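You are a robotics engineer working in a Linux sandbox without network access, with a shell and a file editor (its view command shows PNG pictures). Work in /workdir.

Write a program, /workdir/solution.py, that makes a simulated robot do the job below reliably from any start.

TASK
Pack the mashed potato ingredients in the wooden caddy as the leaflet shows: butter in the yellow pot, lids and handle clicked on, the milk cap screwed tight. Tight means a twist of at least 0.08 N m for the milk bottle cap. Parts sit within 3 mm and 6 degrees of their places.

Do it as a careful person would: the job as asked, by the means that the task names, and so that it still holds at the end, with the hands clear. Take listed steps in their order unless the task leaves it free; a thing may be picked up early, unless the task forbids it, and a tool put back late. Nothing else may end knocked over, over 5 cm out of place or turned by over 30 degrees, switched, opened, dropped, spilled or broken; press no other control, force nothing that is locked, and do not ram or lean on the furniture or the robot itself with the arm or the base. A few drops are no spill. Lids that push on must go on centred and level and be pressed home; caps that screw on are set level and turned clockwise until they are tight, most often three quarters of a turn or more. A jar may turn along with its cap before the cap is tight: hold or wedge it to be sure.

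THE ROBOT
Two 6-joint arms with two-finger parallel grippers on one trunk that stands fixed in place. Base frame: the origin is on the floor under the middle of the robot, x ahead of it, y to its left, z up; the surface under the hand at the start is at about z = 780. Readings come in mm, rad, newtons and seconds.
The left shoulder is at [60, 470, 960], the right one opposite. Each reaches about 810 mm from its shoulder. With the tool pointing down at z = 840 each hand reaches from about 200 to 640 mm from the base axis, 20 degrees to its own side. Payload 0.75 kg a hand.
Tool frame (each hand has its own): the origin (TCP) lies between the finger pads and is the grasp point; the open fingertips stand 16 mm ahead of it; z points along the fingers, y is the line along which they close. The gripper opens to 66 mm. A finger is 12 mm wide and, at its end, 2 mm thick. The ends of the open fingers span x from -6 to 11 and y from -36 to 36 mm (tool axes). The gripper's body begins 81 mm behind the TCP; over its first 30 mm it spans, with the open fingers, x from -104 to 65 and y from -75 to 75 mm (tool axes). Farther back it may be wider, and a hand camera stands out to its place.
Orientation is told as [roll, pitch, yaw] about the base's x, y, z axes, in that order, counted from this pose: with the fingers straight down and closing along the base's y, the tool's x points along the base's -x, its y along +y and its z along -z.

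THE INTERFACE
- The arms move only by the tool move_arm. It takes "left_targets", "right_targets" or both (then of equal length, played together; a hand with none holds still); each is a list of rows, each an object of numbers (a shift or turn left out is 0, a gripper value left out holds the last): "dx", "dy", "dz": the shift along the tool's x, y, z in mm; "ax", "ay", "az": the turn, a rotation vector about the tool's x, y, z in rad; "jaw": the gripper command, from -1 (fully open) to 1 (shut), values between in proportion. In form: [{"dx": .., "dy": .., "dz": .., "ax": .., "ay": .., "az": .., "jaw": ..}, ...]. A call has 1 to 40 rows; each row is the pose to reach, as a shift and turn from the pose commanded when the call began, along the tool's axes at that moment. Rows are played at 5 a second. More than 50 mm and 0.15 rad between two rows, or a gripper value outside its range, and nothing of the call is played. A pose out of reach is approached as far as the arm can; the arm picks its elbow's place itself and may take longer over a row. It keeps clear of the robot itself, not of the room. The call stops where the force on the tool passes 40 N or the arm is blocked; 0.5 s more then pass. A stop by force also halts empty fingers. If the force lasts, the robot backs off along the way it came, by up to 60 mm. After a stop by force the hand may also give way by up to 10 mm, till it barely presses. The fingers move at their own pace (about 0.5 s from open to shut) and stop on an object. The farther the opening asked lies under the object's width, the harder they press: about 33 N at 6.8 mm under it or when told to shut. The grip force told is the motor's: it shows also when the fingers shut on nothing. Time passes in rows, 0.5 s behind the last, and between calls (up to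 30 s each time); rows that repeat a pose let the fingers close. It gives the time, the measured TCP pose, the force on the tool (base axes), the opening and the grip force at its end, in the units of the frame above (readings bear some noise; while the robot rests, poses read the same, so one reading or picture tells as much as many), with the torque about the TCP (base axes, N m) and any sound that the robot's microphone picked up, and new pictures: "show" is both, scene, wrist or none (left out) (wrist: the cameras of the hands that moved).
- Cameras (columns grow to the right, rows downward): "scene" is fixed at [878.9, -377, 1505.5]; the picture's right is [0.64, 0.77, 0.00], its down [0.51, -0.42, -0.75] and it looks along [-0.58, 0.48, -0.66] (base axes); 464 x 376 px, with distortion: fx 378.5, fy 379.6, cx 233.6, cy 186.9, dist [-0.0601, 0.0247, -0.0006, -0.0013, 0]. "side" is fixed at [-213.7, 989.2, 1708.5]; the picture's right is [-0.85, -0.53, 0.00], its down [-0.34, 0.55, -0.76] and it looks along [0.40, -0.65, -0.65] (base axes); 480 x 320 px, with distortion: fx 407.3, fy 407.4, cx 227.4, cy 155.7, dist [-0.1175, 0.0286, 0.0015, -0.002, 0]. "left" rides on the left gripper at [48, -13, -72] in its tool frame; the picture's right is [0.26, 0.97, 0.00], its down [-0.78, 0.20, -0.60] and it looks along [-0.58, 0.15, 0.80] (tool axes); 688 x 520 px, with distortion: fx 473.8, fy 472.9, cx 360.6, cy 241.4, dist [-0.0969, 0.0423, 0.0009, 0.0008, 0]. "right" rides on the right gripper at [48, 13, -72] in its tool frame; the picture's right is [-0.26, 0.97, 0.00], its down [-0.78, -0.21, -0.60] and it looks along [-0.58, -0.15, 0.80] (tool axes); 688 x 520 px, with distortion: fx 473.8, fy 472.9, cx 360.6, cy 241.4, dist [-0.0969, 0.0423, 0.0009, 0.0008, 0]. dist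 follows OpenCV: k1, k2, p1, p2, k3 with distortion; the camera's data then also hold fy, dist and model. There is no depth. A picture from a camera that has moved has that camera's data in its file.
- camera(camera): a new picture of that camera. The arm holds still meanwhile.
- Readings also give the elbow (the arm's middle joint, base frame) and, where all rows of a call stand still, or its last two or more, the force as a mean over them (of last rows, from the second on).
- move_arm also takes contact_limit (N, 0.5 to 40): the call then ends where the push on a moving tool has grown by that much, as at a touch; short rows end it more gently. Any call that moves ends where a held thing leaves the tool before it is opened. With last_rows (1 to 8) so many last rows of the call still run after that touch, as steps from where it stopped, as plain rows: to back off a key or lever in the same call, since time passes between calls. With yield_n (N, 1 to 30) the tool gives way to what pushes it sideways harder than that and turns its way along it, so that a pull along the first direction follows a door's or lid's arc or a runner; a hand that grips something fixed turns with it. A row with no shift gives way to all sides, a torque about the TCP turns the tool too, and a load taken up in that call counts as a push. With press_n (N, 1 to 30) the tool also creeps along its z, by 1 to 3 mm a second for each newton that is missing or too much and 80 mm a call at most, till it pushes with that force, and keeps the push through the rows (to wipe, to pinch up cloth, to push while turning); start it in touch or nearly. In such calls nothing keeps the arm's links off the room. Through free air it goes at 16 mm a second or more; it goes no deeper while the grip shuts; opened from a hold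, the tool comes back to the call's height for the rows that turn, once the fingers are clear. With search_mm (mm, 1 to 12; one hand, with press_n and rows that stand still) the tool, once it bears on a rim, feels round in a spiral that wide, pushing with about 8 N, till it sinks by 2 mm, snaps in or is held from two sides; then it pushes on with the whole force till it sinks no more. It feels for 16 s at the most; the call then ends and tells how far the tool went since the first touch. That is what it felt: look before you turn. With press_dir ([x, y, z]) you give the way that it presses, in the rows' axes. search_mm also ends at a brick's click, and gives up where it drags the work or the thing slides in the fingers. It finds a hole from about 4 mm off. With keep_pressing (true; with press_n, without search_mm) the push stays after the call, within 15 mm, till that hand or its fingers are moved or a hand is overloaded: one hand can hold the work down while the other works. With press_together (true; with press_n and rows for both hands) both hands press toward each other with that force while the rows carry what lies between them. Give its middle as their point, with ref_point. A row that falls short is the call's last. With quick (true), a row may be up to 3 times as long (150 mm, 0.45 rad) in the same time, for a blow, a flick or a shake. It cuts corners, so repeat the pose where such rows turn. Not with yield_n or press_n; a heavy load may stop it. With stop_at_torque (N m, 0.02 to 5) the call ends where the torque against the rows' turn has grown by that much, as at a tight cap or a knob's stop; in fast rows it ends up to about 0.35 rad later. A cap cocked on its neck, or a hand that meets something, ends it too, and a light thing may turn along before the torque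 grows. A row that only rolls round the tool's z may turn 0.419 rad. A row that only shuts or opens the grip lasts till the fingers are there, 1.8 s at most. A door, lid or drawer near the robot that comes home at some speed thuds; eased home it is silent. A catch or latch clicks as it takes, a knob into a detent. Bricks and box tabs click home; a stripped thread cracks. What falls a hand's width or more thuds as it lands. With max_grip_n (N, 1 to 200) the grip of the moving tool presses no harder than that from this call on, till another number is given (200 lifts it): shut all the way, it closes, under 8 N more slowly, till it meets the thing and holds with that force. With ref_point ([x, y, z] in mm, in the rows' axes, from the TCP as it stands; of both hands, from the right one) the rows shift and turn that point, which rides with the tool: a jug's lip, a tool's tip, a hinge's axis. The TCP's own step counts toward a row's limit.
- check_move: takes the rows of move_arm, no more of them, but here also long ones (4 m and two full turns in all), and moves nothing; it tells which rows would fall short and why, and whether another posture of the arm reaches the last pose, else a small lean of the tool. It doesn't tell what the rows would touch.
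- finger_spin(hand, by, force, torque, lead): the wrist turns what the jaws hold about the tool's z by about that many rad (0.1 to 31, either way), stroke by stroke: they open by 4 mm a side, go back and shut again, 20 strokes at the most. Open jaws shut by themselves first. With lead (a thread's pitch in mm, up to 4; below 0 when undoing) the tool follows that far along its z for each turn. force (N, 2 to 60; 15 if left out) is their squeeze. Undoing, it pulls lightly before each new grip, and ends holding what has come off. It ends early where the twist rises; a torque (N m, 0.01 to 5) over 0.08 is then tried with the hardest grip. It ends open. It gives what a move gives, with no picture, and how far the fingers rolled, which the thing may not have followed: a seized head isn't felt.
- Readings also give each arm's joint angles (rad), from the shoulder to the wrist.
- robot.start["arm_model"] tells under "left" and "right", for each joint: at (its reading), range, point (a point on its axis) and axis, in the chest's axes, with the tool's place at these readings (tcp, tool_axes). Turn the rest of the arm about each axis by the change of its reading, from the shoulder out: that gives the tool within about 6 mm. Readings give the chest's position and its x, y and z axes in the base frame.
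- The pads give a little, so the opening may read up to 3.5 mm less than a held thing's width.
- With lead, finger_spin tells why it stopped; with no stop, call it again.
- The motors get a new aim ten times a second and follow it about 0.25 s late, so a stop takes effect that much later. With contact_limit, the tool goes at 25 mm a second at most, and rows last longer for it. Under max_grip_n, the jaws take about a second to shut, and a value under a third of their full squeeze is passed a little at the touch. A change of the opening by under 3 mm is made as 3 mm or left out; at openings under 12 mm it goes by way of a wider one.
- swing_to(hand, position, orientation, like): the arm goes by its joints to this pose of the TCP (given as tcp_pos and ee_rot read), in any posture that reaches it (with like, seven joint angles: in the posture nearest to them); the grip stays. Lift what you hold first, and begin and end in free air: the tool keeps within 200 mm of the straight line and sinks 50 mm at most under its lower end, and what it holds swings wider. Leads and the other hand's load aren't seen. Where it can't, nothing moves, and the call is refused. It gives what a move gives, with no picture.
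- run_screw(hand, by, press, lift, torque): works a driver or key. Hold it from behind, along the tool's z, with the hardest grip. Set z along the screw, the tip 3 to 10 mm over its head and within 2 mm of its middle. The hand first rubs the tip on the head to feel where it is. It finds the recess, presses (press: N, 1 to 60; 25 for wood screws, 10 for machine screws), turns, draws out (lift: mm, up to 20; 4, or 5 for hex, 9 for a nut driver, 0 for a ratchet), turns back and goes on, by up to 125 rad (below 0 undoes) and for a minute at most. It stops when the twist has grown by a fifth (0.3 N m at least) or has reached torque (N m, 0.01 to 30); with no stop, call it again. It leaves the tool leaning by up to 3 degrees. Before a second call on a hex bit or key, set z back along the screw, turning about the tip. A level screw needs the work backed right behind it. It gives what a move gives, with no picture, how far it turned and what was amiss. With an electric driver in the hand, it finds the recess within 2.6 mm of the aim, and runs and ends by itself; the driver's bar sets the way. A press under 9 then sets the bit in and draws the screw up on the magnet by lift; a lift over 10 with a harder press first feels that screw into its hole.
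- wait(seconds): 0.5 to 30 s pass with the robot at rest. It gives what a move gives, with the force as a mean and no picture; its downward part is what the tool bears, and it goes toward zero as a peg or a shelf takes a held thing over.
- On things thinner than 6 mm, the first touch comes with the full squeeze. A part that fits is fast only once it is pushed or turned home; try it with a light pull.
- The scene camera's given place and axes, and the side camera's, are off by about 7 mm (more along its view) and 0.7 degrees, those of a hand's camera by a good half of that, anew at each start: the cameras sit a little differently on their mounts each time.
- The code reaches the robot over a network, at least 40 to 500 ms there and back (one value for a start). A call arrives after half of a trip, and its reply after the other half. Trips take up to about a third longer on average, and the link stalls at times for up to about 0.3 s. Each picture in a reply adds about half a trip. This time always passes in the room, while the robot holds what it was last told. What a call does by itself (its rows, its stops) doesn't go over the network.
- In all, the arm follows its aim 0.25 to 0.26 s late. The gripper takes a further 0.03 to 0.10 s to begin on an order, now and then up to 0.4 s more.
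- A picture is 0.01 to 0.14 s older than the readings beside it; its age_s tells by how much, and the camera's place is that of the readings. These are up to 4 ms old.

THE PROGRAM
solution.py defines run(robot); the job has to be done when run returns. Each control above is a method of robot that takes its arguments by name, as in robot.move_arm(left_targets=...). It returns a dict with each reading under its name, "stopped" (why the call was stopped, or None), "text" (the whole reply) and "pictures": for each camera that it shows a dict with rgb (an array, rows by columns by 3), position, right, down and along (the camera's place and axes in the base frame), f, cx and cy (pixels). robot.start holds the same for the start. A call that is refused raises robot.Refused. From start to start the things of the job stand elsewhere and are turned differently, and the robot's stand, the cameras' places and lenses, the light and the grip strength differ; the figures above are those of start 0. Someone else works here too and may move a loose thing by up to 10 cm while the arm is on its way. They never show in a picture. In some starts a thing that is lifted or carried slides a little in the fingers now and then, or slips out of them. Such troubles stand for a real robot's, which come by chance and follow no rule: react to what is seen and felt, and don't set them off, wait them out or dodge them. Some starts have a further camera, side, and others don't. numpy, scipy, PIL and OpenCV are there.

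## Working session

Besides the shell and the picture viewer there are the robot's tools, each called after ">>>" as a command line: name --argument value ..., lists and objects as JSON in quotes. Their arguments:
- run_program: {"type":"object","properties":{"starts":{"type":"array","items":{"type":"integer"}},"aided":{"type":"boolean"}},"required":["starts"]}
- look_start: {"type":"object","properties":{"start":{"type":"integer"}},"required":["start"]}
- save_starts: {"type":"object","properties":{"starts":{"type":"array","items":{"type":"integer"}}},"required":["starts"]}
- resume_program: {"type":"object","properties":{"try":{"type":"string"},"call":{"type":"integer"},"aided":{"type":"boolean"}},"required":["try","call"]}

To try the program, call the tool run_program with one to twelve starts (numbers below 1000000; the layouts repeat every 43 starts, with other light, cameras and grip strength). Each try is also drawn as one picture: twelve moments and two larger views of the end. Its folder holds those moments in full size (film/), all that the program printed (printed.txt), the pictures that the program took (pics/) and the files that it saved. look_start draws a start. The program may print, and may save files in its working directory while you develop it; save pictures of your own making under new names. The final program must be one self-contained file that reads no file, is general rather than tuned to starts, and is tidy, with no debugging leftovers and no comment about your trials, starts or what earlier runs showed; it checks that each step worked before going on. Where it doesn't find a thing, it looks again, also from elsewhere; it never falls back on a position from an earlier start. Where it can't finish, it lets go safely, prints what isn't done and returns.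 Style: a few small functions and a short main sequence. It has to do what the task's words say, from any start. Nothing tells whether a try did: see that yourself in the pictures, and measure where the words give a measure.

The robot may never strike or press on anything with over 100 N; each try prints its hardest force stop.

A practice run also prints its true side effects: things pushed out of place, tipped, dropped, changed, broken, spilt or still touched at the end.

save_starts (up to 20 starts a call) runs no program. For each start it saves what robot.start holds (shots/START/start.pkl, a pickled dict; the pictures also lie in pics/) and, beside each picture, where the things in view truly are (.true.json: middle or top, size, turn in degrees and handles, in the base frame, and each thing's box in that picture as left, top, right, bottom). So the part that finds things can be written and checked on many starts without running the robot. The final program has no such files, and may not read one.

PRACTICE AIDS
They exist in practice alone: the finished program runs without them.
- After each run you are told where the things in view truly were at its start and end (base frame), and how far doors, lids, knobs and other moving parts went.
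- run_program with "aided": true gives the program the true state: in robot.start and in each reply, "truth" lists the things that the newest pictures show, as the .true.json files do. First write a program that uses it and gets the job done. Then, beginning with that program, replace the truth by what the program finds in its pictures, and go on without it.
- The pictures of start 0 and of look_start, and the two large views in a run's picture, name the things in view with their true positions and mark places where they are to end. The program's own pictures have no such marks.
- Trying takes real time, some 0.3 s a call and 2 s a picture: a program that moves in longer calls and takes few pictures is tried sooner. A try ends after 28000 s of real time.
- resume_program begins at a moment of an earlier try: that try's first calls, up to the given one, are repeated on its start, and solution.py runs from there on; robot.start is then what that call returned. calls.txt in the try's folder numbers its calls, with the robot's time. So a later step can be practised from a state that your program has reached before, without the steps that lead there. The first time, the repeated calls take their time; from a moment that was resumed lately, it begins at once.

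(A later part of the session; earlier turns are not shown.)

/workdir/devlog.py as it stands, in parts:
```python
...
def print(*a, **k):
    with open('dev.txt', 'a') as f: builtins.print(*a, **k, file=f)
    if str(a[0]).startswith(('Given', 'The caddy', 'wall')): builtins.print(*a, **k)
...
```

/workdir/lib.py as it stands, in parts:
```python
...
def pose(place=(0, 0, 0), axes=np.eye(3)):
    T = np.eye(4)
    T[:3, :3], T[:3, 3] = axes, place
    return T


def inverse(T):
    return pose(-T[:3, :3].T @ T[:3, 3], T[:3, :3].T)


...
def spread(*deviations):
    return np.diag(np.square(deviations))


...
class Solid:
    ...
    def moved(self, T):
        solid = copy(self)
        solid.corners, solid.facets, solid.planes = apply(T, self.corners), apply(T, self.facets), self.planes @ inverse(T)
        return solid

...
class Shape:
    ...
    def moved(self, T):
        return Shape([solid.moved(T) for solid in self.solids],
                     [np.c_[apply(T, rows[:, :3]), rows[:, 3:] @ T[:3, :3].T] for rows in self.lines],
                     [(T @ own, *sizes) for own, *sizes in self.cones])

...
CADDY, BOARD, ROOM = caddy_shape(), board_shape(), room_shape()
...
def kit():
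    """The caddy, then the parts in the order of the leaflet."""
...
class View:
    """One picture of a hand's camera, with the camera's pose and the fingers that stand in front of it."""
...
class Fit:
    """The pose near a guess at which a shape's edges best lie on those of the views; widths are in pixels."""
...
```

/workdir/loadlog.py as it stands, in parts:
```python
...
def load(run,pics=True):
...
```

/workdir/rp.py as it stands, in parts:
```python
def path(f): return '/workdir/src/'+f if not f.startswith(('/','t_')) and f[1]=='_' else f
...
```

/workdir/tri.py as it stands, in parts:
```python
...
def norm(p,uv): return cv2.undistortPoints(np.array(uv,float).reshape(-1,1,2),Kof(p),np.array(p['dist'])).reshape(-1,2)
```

View /workdir/v/c1046.png

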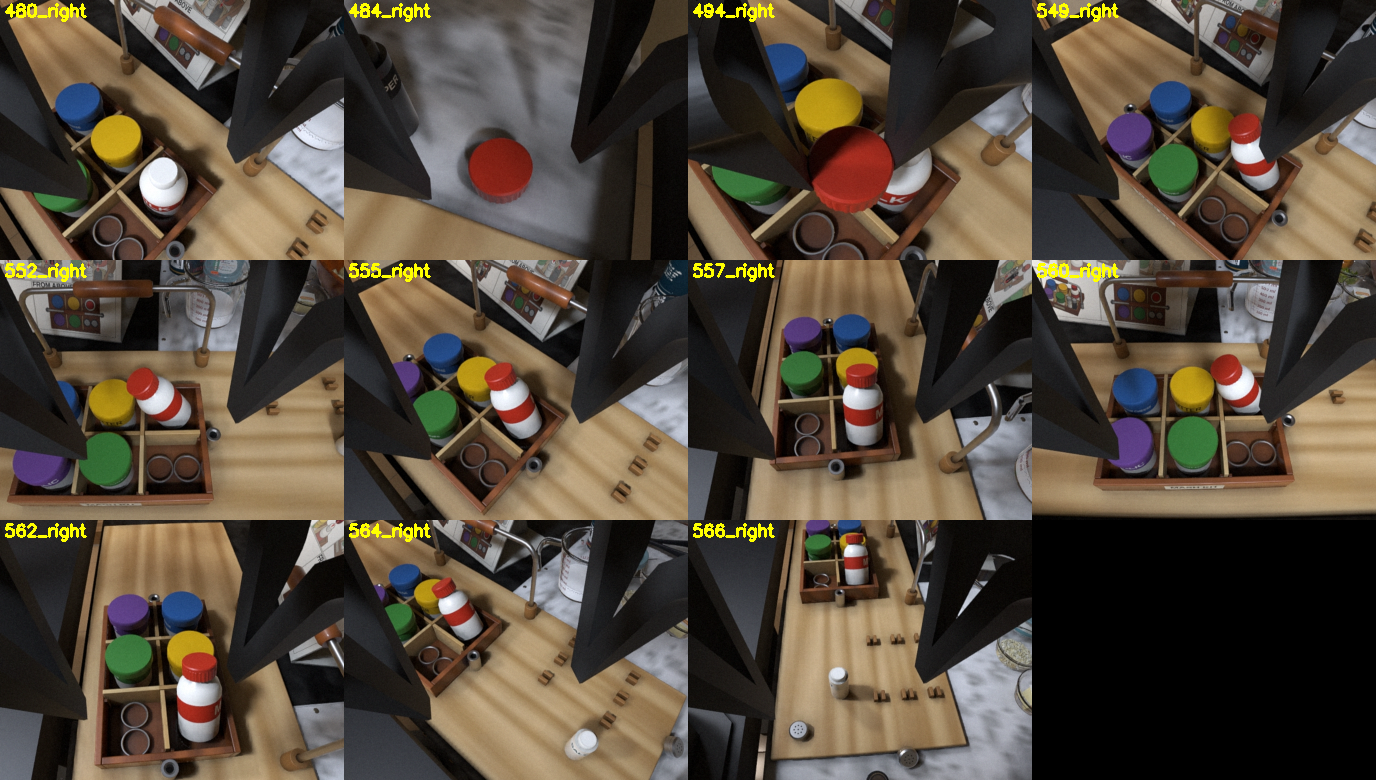

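View /workdir/v/c1046b.png

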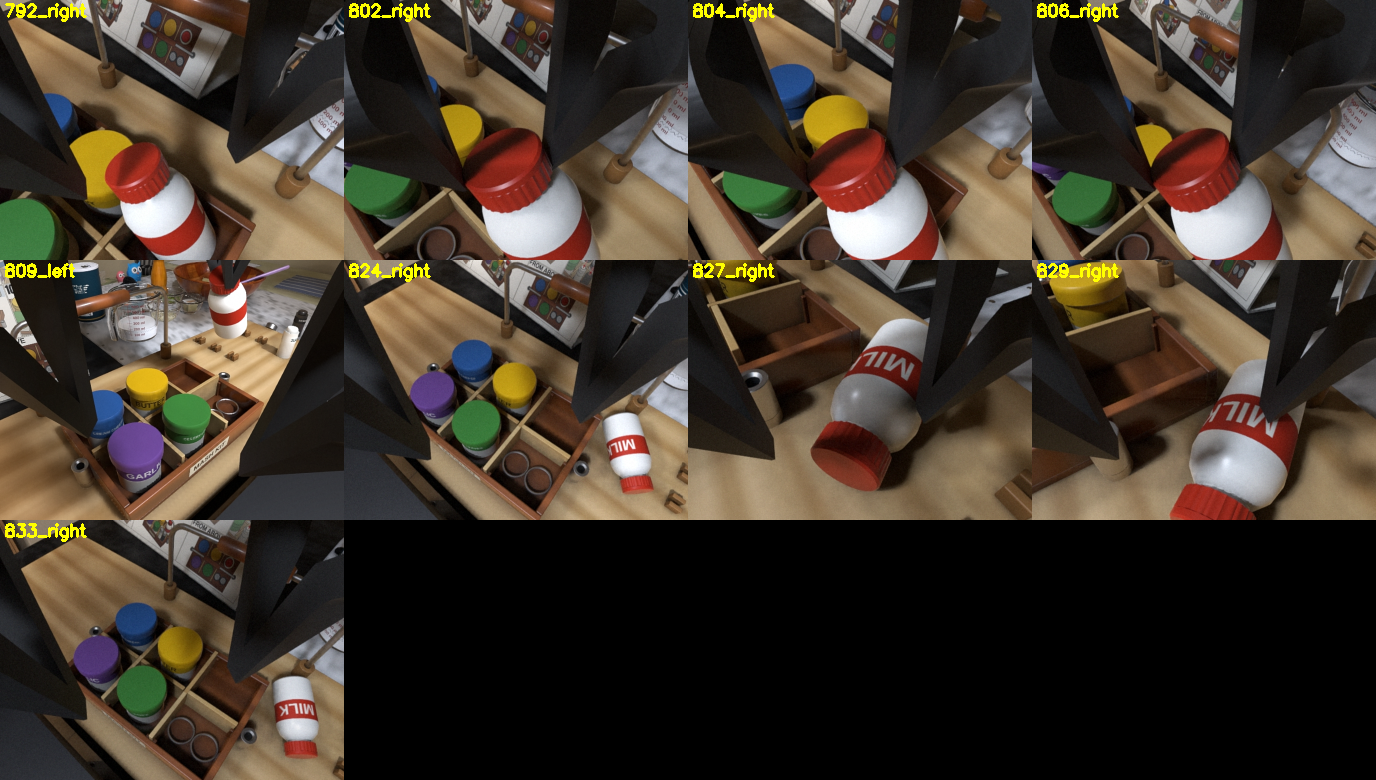

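View /workdir/v/c1041.png

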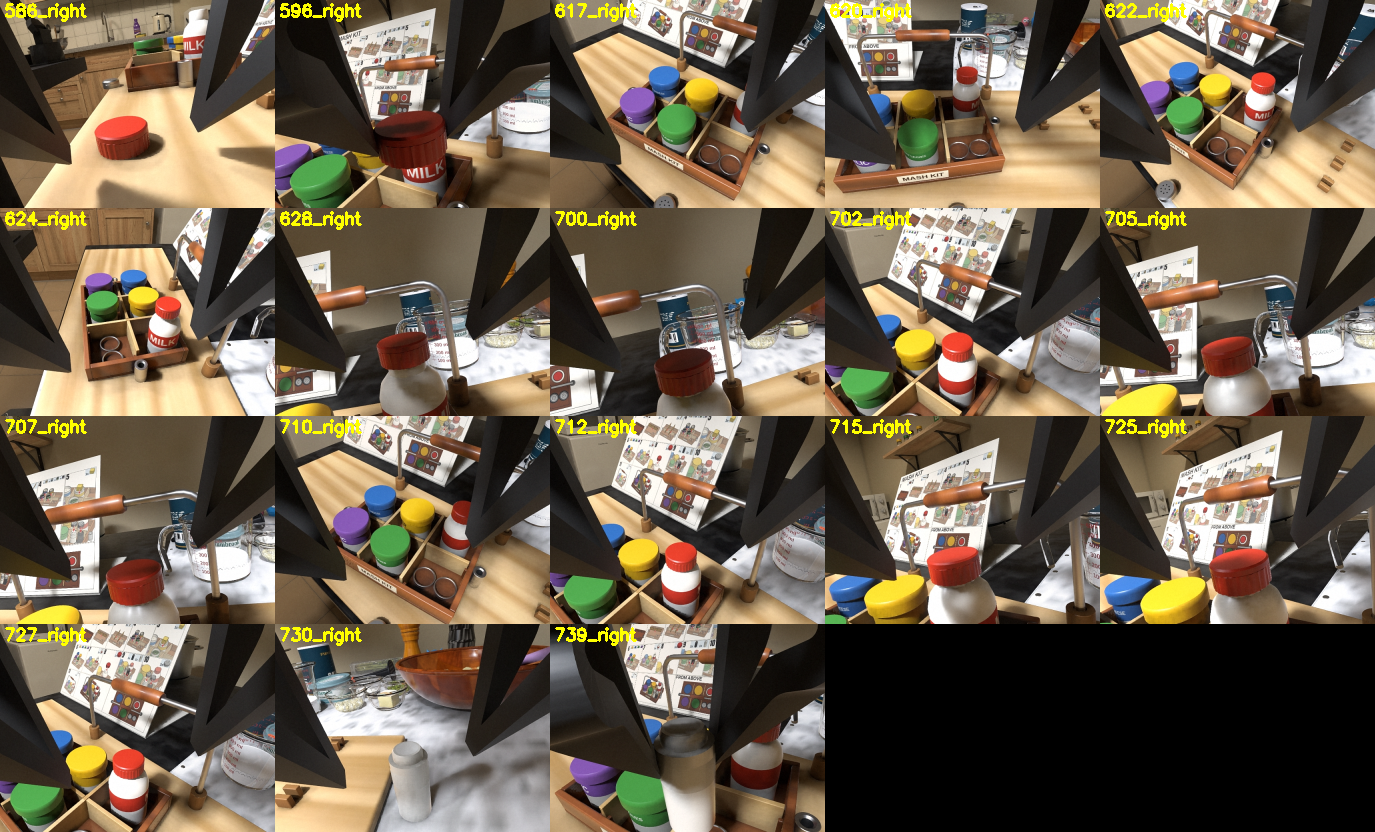

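```bash
cd /workdir && cat > cq.py <<'E'
"""cq.py RUN_startS x y pics... : caddy pose relative to the board in a final run's pictures (x y = long divider's start)"""
from lib import *
import json,sys,glob
K={p.name:p for p in kit()}
org=np.array([float(sys.argv[2])-142.5,float(sys.argv[3])+280,792])
def view(n,gap=66):
    f=glob.glob('runs/%s/pics/%s_*t.png'%(sys.argv[1],n))[0][:-4]; p=json.load(open(f+'.json')); p['rgb']=cv2.imread(f+'.png')[...,::-1].copy()
    s=1 if 'left' in f else -1
    nom=pose([48,-13*s,-72],Rotation.from_matrix(np.array([[.26*s,.97,0],[-.78,.2*s,-.6],[-.58,.15*s,.8]]).T).as_matrix())
    v=View(p,nom,gap); v.pose=pose(p['position']-org,Rotation.from_matrix(np.array([p[k] for k in('right','down','along')]).T).as_matrix()); return v
shape=sum((p.shape.moved(p.place) for p in K.values() if p.kind=='divider'),CADDY)
lids=[p for p in K.values() if p.kind=='lid']
full=sum((p.shape.moved(p.seat.place@p.place)+p.seat.shape.moved(p.seat.place) for p in lids),shape)
for n in sys.argv[4:]:
    v=view(n); d=spread(8,8,8,.05,.05,.06)
    f=max((Fit(full,T,d,[v],[],(14,8,4,2,1),tries=300) for T in [pose([x,y,z]) for x in(-25,0,25) for y in(-25,0,25) for z in(-15,10)]),key=lambda f:f.quality*(f.count>60))
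    v.pose=inverse(f.pose)@v.pose
    b=max((Fit(BOARD+K['handle'].shape.moved(K['handle'].pose),T,spread(8,8,.5,.003,.003,.05),[v],[(full,np.eye(4))],(12,6,3,1),tries=200) for T in [pose([x,y,0]) for x in(-20,0,20) for y in(-30,-10,10)]),key=lambda f:f.quality)
    C=inverse(b.pose); print(n,'caddy q%.2f board q%.2f n%d'%(f.quality,b.quality,b.count),'caddy at',C[:2,3].round(1),'yaw %.1f'%np.degrees(np.arctan2(C[1,0],C[0,0])))
E
(python3 cq.py 066_start1046 460 -330 480 549 555 & python3 cq.py 066_start1041 660 -230 617 622 710 727 & wait); grep -h 'stroke' runs/057_start*/dev.txt | head -90; cat devlog.py
```

```text
480 caddy q0.60 board q0.74 n361 caddy at [-2.8  0.3] yaw 1.3
549 caddy q0.61 board q0.72 n330 caddy at [-3.1 -0.3] yaw 1.6
555 caddy q0.61 board q0.71 n360 caddy at [-3.9 -2.3] yaw 1.6
617 caddy q0.71 board q0.87 n341 caddy at [14.4 -2. ] yaw 9.0
622 caddy q0.70 board q0.84 n386 caddy at [15.2 -1.8] yaw 9.2
710 caddy q0.67 board q0.86 n354 caddy at [14.9 -1. ] yaw 9.0
727 caddy q0.61 board q0.40 n447 caddy at [-1.3 15.5] yaw 1.5
    stroke 26 turns 0.41 twist 0.02 load 15 next 14 33.5 
    stroke 26 turns 0.83 twist 0.02 load 16 next 14 33.8 
    stroke 26 turns 1.24 twist 0.01 load 16 next 14 33.7 
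    stroke 26 turns 1.66 twist 0.12 load 16 next 14 33.5 
    stroke 26 turns 2.07 twist 0.16 load 16 next 13 33.7 
    stroke 26 turns 2.48 twist 0.14 load 15 next 14 33.9 
    stroke 26 turns 0.41 twist 0.05 load 16 next 13 33.6 
    stroke 26 turns 0.83 twist 0.06 load 17 next 13 33.8 
    stroke 26 turns 1.24 twist 0.05 load 18 next 13 33.8 
    stroke 26 turns 1.66 twist 0.27 load 21 next 13 33.4 
    stroke 26 turns 2.07 twist 0.22 load 19 next 13 33.4 
    stroke 26 turns 0.41 twist 0.25 load 22 next 13 33.6 
    stroke 26 turns 0.83 twist 0.19 load 18 next 13 33.4 
    stroke 26 turns 1.24 twist 0.35 load 24 next 13 33.8 
    stroke 26 turns 1.66 twist 0.25 load 21 next 13 33.8 
    stroke 26 turns 2.07 twist 0.21 load 19 next 13 33.6 
    stroke 26 turns 2.48 twist 0.14 load 15 next 14 33.6 
    stroke 14 turns 0.22 twist 0.05 load 16 next 13 33.9 
    stroke 14 turns 0.45 twist 0.08 load 15 next 14 33.0 
    stroke 14 turns 0.67 twist 0.06 load 17 next 13 33.9 
    stroke 14 turns 0.89 twist 0.13 load 17 next 13 33.3 
    stroke 14 turns 1.11 twist 0.03 load 16 next 13 33.9 
    stroke 14 turns 1.34 twist 0.03 load 17 next 13 33.6 
    stroke 14 turns 1.56 twist 0.13 load 16 next 13 33.9 
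    stroke 14 turns 1.78 twist 0.25 load 18 next 13 33.6 
    stroke 14 turns 2.01 twist 0.17 load 16 next 13 33.9 
    stroke 14 turns 2.23 twist 0.27 load 17 next 13 33.6 
    stroke 26 turns 0.41 twist 0.03 load 14 next 14 33.7 
    stroke 26 turns 0.83 twist 0.04 load 17 next 14 32.9 
    stroke 26 turns 1.24 twist 0.04 load 16 next 14 32.9 
    stroke 26 turns 1.66 twist 0.15 load 17 next 14 33.7 
    stroke 26 turns 2.07 twist 0.21 load 17 next 13 34.0 
    stroke 26 turns 2.48 twist 0.23 load 16 next 14 32.9 
    stroke 26 turns 0.41 twist 0.05 load 11 next 16 33.0 
    stroke 26 turns 0.83 twist 0.03 load 20 next 14 33.7 
    stroke 26 turns 1.24 twist 0.05 load 15 next 14 33.0 
    stroke 26 turns 1.66 twist 0.26 load 17 next 14 33.7 
    stroke 26 turns 2.07 twist 0.20 load 22 next 13 33.9 
    stroke 26 turns 2.48 twist 0.21 load 14 next 14 33.2 
    stroke 26 turns 0.41 twist 0.01 load 15 next 14 33.7 
    stroke 26 turns 0.83 twist 0.02 load 17 next 13 32.9 
    stroke 26 turns 1.24 twist -0.01 load 20 next 13 33.7 
    stroke 26 turns 1.66 twist 0.18 load 19 next 13 33.8 
    stroke 26 turns 2.07 twist 0.15 load 17 next 13 33.8 
    stroke 26 turns 2.48 twist 0.16 load 15 next 14 33.5 
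    stroke 26 turns 0.41 twist -0.02 load 14 next 14 33.8 
    stroke 26 turns 0.83 twist 0.02 load 15 next 15 33.4 
    stroke 26 turns 1.24 twist -0.01 load 14 next 15 33.0 
    stroke 26 turns 1.66 twist 0.16 load 16 next 16 33.6 
    stroke 26 turns 2.07 twist 0.16 load 17 next 15 34.0 
    stroke 26 turns 2.48 twist 0.18 load 16 next 15 33.6 
    stroke 26 turns 0.41 twist 0.01 load 9 next 17 33.8 
    stroke 26 turns 0.83 twist 0.04 load 10 next 19 33.1 
    stroke 26 turns 1.24 twist -0.01 load 12 next 21 33.1 
    stroke 26 turns 1.66 twist 0.17 load 16 next 21 33.8 
    stroke 26 turns 2.07 twist 0.10 load 12 next 23 33.1 
    stroke 26 turns 2.48 twist 0.12 load 15 next 23 33.8 
    stroke 26 turns 2.90 twist 0.13 load 14 next 24 33.1 
    stroke 26 turns 3.31 twist 0.16 load 11 next 25 33.1 
    stroke 20 turns 0.32 twist -0.02 load 14 next 14 32.9 
    stroke 20 turns 0.64 twist 0.03 load 17 next 13 33.6 
    stroke 20 turns 0.95 twist 0.01 load 16 next 13 33.9 
    stroke 20 turns 1.27 twist 0.01 load 15 next 14 33.6 
    stroke 20 turns 1.59 twist 0.16 load 16 next 14 33.9 
    stroke 20 turns 1.91 twist 0.12 load 16 next 14 33.6 
    stroke 20 turns 2.23 twist 0.12 load 16 next 14 33.6 
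    stroke 20 turns 2.55 twist 0.13 load 17 next 14 33.6 
    stroke 20 turns 2.86 twist 0.11 load 14 next 15 33.6 
    stroke 20 turns 3.18 twist 0.22 load 18 next 14 33.9 
    stroke 26 turns 0.41 twist 0.03 load 11 next 16 33.6 
    stroke 26 turns 0.83 twist 0.08 load 9 next 19 33.9 
    stroke 26 turns 1.24 twist 0.06 load 14 next 20 33.6 
    stroke 26 turns 1.66 twist 0.14 load 16 next 20 33.3 
    stroke 26 turns 2.07 twist 0.12 load 15 next 21 33.9 
    stroke 26 turns 2.48 twist 0.14 load 14 next 22 33.9 
    stroke 26 turns 2.90 twist 0.17 load 14 next 23 33.3 
    stroke 26 turns 0.41 twist 0.07 load 8 next 17 33.5 
    stroke 26 turns 0.83 twist 0.01 load 12 next 19 32.9 
    stroke 26 turns 1.24 twist 0.03 load 13 next 20 33.7 
    stroke 26 turns 1.66 twist 0.12 load 15 next 21 33.8 
    stroke 26 turns 2.07 twist 0.15 load 13 next 22 32.9 
    stroke 26 turns 2.48 twist 0.15 load 14 next 23 33.5 
    stroke 21 turns 0.33 twist 0.02 load 9 next 16 33.3 
    stroke 21 turns 0.67 twist 0.07 load 11 next 19 33.0 
    stroke 21 turns 1.00 twist 0.03 load 12 next 21 33.0 
    stroke 21 turns 1.34 twist 0.11 load 12 next 23 33.9 
    stroke 21 turns 1.67 twist 0.22 load 18 next 22 33.9 
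    stroke 21 turns 2.01 twist 0.18 load 14 next 23 32.8 
    stroke 21 turns 2.34 twist 0.15 load 15 next 23 33.3 
import pickle, time, resource, numpy as np
import builtins
def print(*a, **k):
    with open('dev.txt', 'a') as f: builtins.print(*a, **k, file=f)
    if str(a[0]).startswith(('Given', 'The caddy', 'wall')): builtins.print(*a, **k)
class Logged:
    def __init__(s,robot):
        s._r=robot; s.Refused=robot.Refused; s.start=robot.start; s._f=open('log.pkl','wb'); s._put("start",{},robot.start); s.n=0; s.n0=0; s.waited=0; s.t0=time.time(); s.limit=globals().get("WALL",3600); s.start0=robot.start
    def _put(s,name,kw,o):
        d={k:v for k,v in o.items() if k!='pictures'}
        d['pictures']={c:{**{k:v for k,v in p.items() if k!='rgb'},'sig':p['rgb'][::40,::40].copy()} for c,p in o.get('pictures',{}).items()}
        pickle.dump((name,kw,d),s._f); s._f.flush()
    def note(s,**kw):
        pickle.dump(('note',kw,{}),s._f); s._f.flush()
    def __getattr__(s,name):
        f=getattr(s._r,name)
        def call(**kw):
            t=time.time(); o=f(**kw); o['wall']=time.time()-t; s.waited+=o['wall']; s.n+=1; s._put(name,kw,o)
            if time.time()-s.t0>s.limit: raise KeyboardInterrupt('wall limit')
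            return o
        return call


class Light:
    def __init__(s, v):
        for k in ('pose', 'mount', 'gap', 'quality', 'items'):
            if hasattr(v, k): setattr(s, k, getattr(v, k))


def dev_start(robot):
    np.set_printoptions(suppress=True, precision=2, linewidth=200)
    robot = Logged(robot); snap = Arm.snap; robot.views = []
    def keep(arm):
        if robot.views:
            for k, (w, d) in enumerate(robot.views[:-3]):
                if isinstance(w, View): robot.views[k] = (Light(w), d)
        v = snap(arm); robot.views.append((v, dict(hand=arm.hand, q=arm.joints, call=robot.n, tag=getattr(robot, 'tag', None) if 'tag' in robot.__dict__ else None, tool=arm.tool, held=arm.held and arm.held.name, grasp=arm.grasp))); return v
    Arm.snap = keep
    return robot


def dev_end(robot, bench):
    print('wall %.0f waited %.0f cpu %.0f MB %.0f calls %d' % (time.time() - robot.t0, robot.waited, time.process_time(), resource.getrusage(0).ru_maxrss / 1e3, robot.n))
    out = [dict(d, pose=v.pose, mount=v.mount, gap=v.gap, quality=getattr(v, "quality", None), items=getattr(v, "items", [])) for v, d in robot.views]
    pickle.dump((out, [(a.base, a.errors, a.mount, a.sightings) for a in bench.arms]), open('views.pkl', 'wb'))


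def save(robot, bench, label):
    P = bench.parts
    bench.extra = bench.caddy.pose, [p.packed for p in P], 0
    state = dict(start={k: v for k, v in robot.start0.items()}, parts=[p.pose for p in P], extra=getattr(bench, 'extra', None),
                 arms=[{k: (P.index(v) if k == 'held' and v else v) for k, v in vars(a).items() if k not in ('robot', 'reply', 'other', 'view')} for a in bench.arms])
    pickle.dump(state, open('ck_%s_%d.pkl' % (label.replace(' ', '_'), robot.n + robot.n0), 'wb'))


def restore(robot, run, call):
    import glob
    state = pickle.load(open(glob.glob('/workdir/runs/%s*/ck_*_%d.pkl' % (run, call))[0], 'rb'))
    now, robot.start = robot.start, state['start']
    robot.start0, robot.n0 = state['start'], call
    bench = Bench(robot)
    for p, T in zip(bench.parts, state['parts']): p.pose = T
    for a, d in zip(bench.arms, state['arms']):
        d.pop('play', 0); d.pop('heard', 0); vars(a).update(d); a.held = None if d['held'] is None else bench.parts[d['held']]
        if a.hand + '_tcp_pos' in now: a.read(now)
    if state['extra']:
        bench.caddy.pose, packed, _ = state['extra']
        for p, k in zip(bench.parts, packed): p.packed = k
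    if abs(np.linalg.svd(bench.caddy.pose[:3, :3])[1] - 1).max() > 1e-9:
        bench.caddy.pose = levelled(bench.caddy.pose, 0)
        for p in bench.parts:
            if p.packed: p.pose = p.goal
    for a in bench.arms: a.view.mount = a.mount
    return bench


def truth_of(reply, origin):
    return {t['name']: (np.array(t['centre']) - origin, t['tilt'], t['yaw']) for t in reply.get('truth', [])}


def state(arm, goal, label=''):
    r = arm.reply; h = arm.hand
    print('   %-8s' % label, np.round(to_twist(inverse(goal) @ arm.tool @ arm.grasp) * [1, 1, 1, 57, 57, 57], 1), 'F', np.round(r[h + '_force']), 'gap %.1f' % arm.gap, ' '.join(l for l in r['text'].split('\n') if not l.startswith(('left', 'right', 'time', 'chest', 'truth')))[:200])


def log_moves(robot):
    play = Arm.play; robot.moves = []
    def logged(arm, path, *a, **k):
        start, lag = arm.joints, arm.lag
        ok = play(arm, path, *a, **k)
        robot.moves.append((arm.hand, start, lag, np.array(path), arm.joints, k, arm.held and arm.held.name, arm.reply['time']))
        pickle.dump(robot.moves, open('moves.pkl', 'wb'))
        return ok
    Arm.play = logged


def true_of(arm, name, origin):
    return [(np.array(t['centre']) - origin, t['tilt'], t['yaw']) for t in arm.reply.get('truth', []) if t['name'] == name]


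DEG = np.array([1, 1, 1, 57.3, 57.3, 57.3])


def fmt(v):
    return '[' + ' '.join('%.1f' % x for x in v) + ']'


def note(view, label, part, fit, guess=None):
    guess = part.pose if guess is None else guess
    if label: print('    %s %s q%.2f n%d' % (label, part.name, fit.quality, fit.count), fmt(to_twist(inverse(pose(guess[:3, 3])) @ fit.pose @ inverse(pose(axes=guess[:3, :3]))) * DEG))
    view.items = getattr(view, 'items', []) + [(part.name, fit.pose)]


def extra(arm):
    r = arm.reply
    return ' | '.join(l for l in r['text'].split('\n') if not l.startswith(('left_', 'right_', 'left joints', 'right joints', 'time', 'chest', 'truth')))[:250]


def tell(label, twist, arm):
    print('   ', label, fmt(np.array(twist) * DEG), 'F', fmt(arm.reply[arm.hand + '_force']), 'gap %.1f' % arm.gap, extra(arm))


def at(label, arm, goal):
    T = arm.tool @ arm.grasp
    tell(label, to_twist(inverse(pose(goal[:3, 3])) @ T @ inverse(pose(axes=levelled(T, 0)[:3, :3]))), arm)


TRUE_NAMES = {'yellow pot': 'butter pot', 'green pot': 'celery leaves pot', 'blue pot': 'cream cheese pot', 'purple pot': 'garlic pot', 'butter': 'butter cube', 'milk bottle': 'small milk bottle', 'milk cap': 'milk bottle cap', 'salt': 'salt shaker', 'pepper': 'pepper shaker'}


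def truth(bench, part):
    T = bench.arms[0].reply.get('truth', [])
    L = [t for t in T if t['name'] == 'long divider']
    name = TRUE_NAMES.get(part.name, part.name.replace(' lid', ' pot lid'))
    for t in T:
        if t['name'] == name and L:
            a = np.radians((L[0]['yaw'] + 180) % 180 - 90)
            c = turn(-a * Z) @ (np.array(t['centre']) - L[0]['centre'])
            print('    TRUE', part.name, fmt([c[0], c[1], t['foot_top_z'][0] - 792, t['foot_top_z'][1] - 792]), 'tilt', t['tilt'])


def yaws(arm):
    r = arm.call([{}], show='scene')
    T = {t['name']: t for t in r.get('truth', [])}
    print('     ', *['%s %s z%s yaw %s tilt %s;' % (n[-6:], T[n]['centre'][:2], T[n]['foot_top_z'][0] - 792, T[n]['yaw'], T[n]['tilt']) for n in ('small milk bottle', 'milk bottle cap') if n in T])
```

View /workdir/start0/pics/000_scene.png

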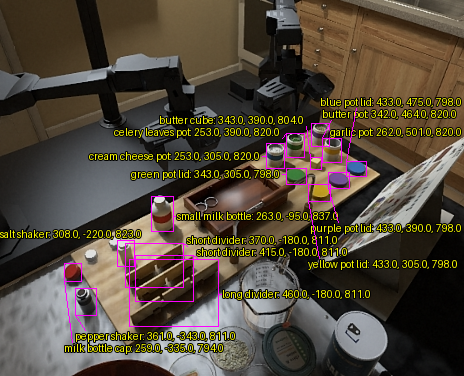

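```bash
cd /workdir && cat > be.py <<'E'
import glob,loadlog,numpy as np,sys
from multiprocessing import Pool
def one(d):
    try:
        L=loadlog.load(d,False); seq=[]
        for name,kw,r in L:
            t={x['name']:x for x in r.get('truth',[])}
            if 'butter cube' in t and 'butter pot' in t:
                rel=np.array(t['butter cube']['centre'])-t['butter pot']['centre']
                if np.linalg.norm(rel)<8: seq.append(rel[:2])
        return d[5:],len(seq),seq[0],seq[-1]
    except Exception as e: return d,repr(e)
with Pool(4) as p:
    for r in p.map(one,sorted(glob.glob('runs/05[567]_start*'))): print(*r)
E
python3 be.py; sed -n 1,60p t_i.py; grep -n "def rounded_cube" -A10 src/a_geom.py; grep -n "^def \|^class " src/a_geom.py
```

```text
055_start100 481 [-3.  2.] [-2.  3.]
055_start101 425 [-2.  3.] [-2.  4.]
055_start106 389 [0. 5.] [-1.  5.]
055_start107 441 [1. 0.] [1. 1.]
055_start117 407 [0. 2.] [0. 1.]
055_start120 487 [1. 4.] [2. 3.]
055_start129 419 [-2.  3.] [-1.  3.]
055_start132 440 [1. 0.] [0. 0.]
055_start136 390 [2. 0.] [1. 0.]
055_start138 462 [ 3. -1.] [ 2. -1.]
055_start142 471 [2. 1.] [2. 1.]
055_start161 498 [1. 4.] [1. 4.]
056_start110 396 [-2.  2.] [-2.  2.]
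056_start112 465 [ 5. -1.] [3. 0.]
056_start113 436 [0. 2.] [-1.  1.]
056_start114 408 [-1.  3.] [-2.  3.]
056_start116 379 [0. 3.] [-1.  3.]
056_start119 435 [-1.  3.] [-1.  3.]
056_start121 388 [-2.  1.] [-2.  0.]
056_start122 486 [1. 4.] [0. 3.]
056_start123 431 [0. 6.] [0. 5.]
056_start135 395 [-2.  1.] [-2.  1.]
056_start143 445 [-2.  3.] [-2.  3.]
056_start144 396 [-2.  2.] [-2.  3.]
057_start131 422 [2. 3.] [2. 3.]
057_start134 459 [0. 4.] [0. 4.]
057_start137 878 [-1.  3.] [-2.  4.]
057_start139 430 [-3.  3.] [-2.  3.]
057_start140 436 [-2.  4.] [-3.  5.]
057_start141 449 [-3.  4.] [-3.  4.]
057_start149 376 [0. 2.] [0. 3.]
057_start157 408 [1. 0.] [ 1. -1.]
057_start166 421 [-1.  4.] [-1.  2.]
057_start179 417 [-2.  2.] [-2.  2.]
057_start186 398 [-3.  5.] [-2.  4.]
057_start204 416 [1. 2.] [2. 2.]


WALL = 3300


def run(robot):
    robot = dev_start(robot); bench = Bench(robot)
    victim = bench.parts[2 + int(robot.start['left_tcp_pos'][0] * 10) % 2]
    def spoil(fit):
        def once(bench, arm, part):
            if part is victim and not hasattr(part, 'spoilt'):
                part.spoilt = True
                raise Trouble('test')
            fit(bench, arm, part)
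        return once
    for k in FITS: FITS[k] = spoil(FITS[k])
    try:
        get_ready(bench)
        for part in bench.parts[:max(3, bench.parts.index(victim) + 1)]:
            save(robot, bench, part.name)
            pack(bench, part)
        print("The caddy has its dividers.")
    except Trouble as t:
        print("Given up", t)
    finally:
        finish(bench)
        dev_end(robot, bench)
235:def rounded_cube(size, radius, T):
236-    """A cube about the origin of T whose edges are rounded, so that only its outline shows."""
237-    half = size / 2 - radius
238-    edges = [T @ pose(axes=np.roll(np.eye(3), k, 0)) @ pose(at) for k in range(3)
239-             for at in corners((-half, half), (-half, half), [0])]
240-    rods = sum((turned([(radius, -half), (radius, half)], [], edge) for edge in edges), Shape())
241-    return Shape([Solid(np.vstack([solid.corners for solid in rods.solids]))], cones=rods.cones)
242-
243-
244-def rod(a, b, radius, rimmed):
245-    """A cylinder between two points of the plane y = 0."""
26:def turn(vector):
30:def pose(place=(0, 0, 0), axes=np.eye(3)):
36:def inverse(T):
40:def apply(T, points):
44:def from_twist(x):
48:def to_twist(T):
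52:def shifted(T, by):
56:def between(A, B, share):
60:def strides(A, B, length, angle):
66:def spins(T, step):
71:def levelled(T, height):
76:def unit(v):
80:def angle_between(a, b):
84:def spread(*deviations):
88:def in_outer_frame(T, covariance):
95:def slopes(function, x, steps):
103:class Solid:
138:class Shape:
180:def clearance(points, bodies, enough=15.0):
190:def line(a, b, gap):
196:def circle(radius, z, n, T=np.eye(4)):
202:def corners(xs, ys, zs):
206:def frame(xs, ys, z, gap):
211:def block(xs, ys, zs):
215:def box(xs, ys, zs, gap=3):
220:def prism(outline, ys):
225:def turned(profile, rims, T=np.eye(4)):
235:def rounded_cube(size, radius, T):
244:def rod(a, b, radius, rimmed):
```

```bash
cd /workdir && cat > bw.py <<'E'
"""post-drop and held butter pictures of final runs, and the end miss in the tool's frame"""
import sys,glob,cv2,numpy as np,os,json
END={1036:(-2,1),1037:(-2,3),1038:(0,-1),1039:(-1,0),1040:(1,0),1041:(-3,2),1042:(3,0),1043:(0,0),1044:(0,-4),1045:(-2,-1),1046:(-1,-2),1047:(0,0)}
rows=[]
for s,miss in END.items():
    d='runs/066_start%d'%s
    fs=[f for f in sorted(glob.glob(d+'/pics/*t.png'),key=lambda f:int(os.path.basename(f).split('_')[0])) if int(os.path.basename(f).split('_')[0])>230]
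    def yellow(f):
        hsv=cv2.cvtColor(cv2.imread(f)[40:300,250:470],cv2.COLOR_BGR2HSV); return ((hsv[...,0]>17)&(hsv[...,0]<33)&(hsv[...,1]>175)&(hsv[...,2]>70)).mean()
    k=next(i for i,f in enumerate(fs) if yellow(f)>0.3)
    p=json.load(open(fs[k-2][:-4]+'.json')); sg=1 if 'left' in fs[k-2] else -1
    R=np.array([p[x] for x in('right','down','along')]).T@np.linalg.inv(np.array([[.26*sg,.97,0],[-.78,.2*sg,-.6],[-.58,.15*sg,.8]]).T)
    y=R[:,1]*[1,1,0]; y/=np.linalg.norm(y); x=np.cross(y,[0,0,-1])
    print(s,[os.path.basename(f)[:-4] for f in fs[k-3:k+1]],'tilt %.0f'%np.degrees(np.arcsin(R[2,0])),'miss in tool %.1f %.1f'%(x[:2]@miss,y[:2]@miss))
    ims=[np.clip(255*(cv2.imread(f)[0:300,220:520][::-1,::-1]/255.)**.7,0,255).astype(np.uint8) for f in fs[k-2:k]]
    im=np.hstack(ims).copy(); cv2.putText(im,'%d %.1f'%(s,np.hypot(*miss)),(4,18),0,.6,(0,255,255),2); rows.append(im)
cv2.imwrite('v/a.png',np.vstack([np.hstack(rows[k:k+3]) for k in range(0,12,3)]))
E
python3 bw.py
```

```text
1036 ['344_left', '353_left', '362_left', '365_left'] tilt -24 miss in tool 1.9 -1.2
1037 ['347_left', '355_left', '370_left', '373_left'] tilt -23 miss in tool 3.6 0.2
1038 ['333_left', '340_left', '350_left', '353_left'] tilt -26 miss in tool -0.9 -0.5
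1039 ['342_left', '351_left', '361_left', '365_left'] tilt -1 miss in tool 0.0 -1.0
1040 ['390_left', '398_left', '411_left', '414_left'] tilt -14 miss in tool -0.8 0.7
1041 ['419_left', '427_left', '430_left', '437_left'] tilt -25 miss in tool 3.5 -0.7
1042 ['372_left', '381_left', '389_left', '393_left'] tilt -5 miss in tool -1.7 2.5
1043 ['343_left', '353_left', '365_left', '368_left'] tilt -8 miss in tool 0.0 0.0
1044 ['363_left', '372_left', '382_left', '385_left'] tilt -2 miss in tool -4.0 -0.1
1045 ['243_left', '245_left', '254_left', '263_left'] tilt -43 miss in tool 0.9 -2.0
1046 ['341_left', '349_left', '358_left', '361_left'] tilt -10 miss in tool -1.2 -1.9
1047 ['321_left', '329_left', '337_left', '341_left'] tilt -12 miss in tool 0.0 0.0
```

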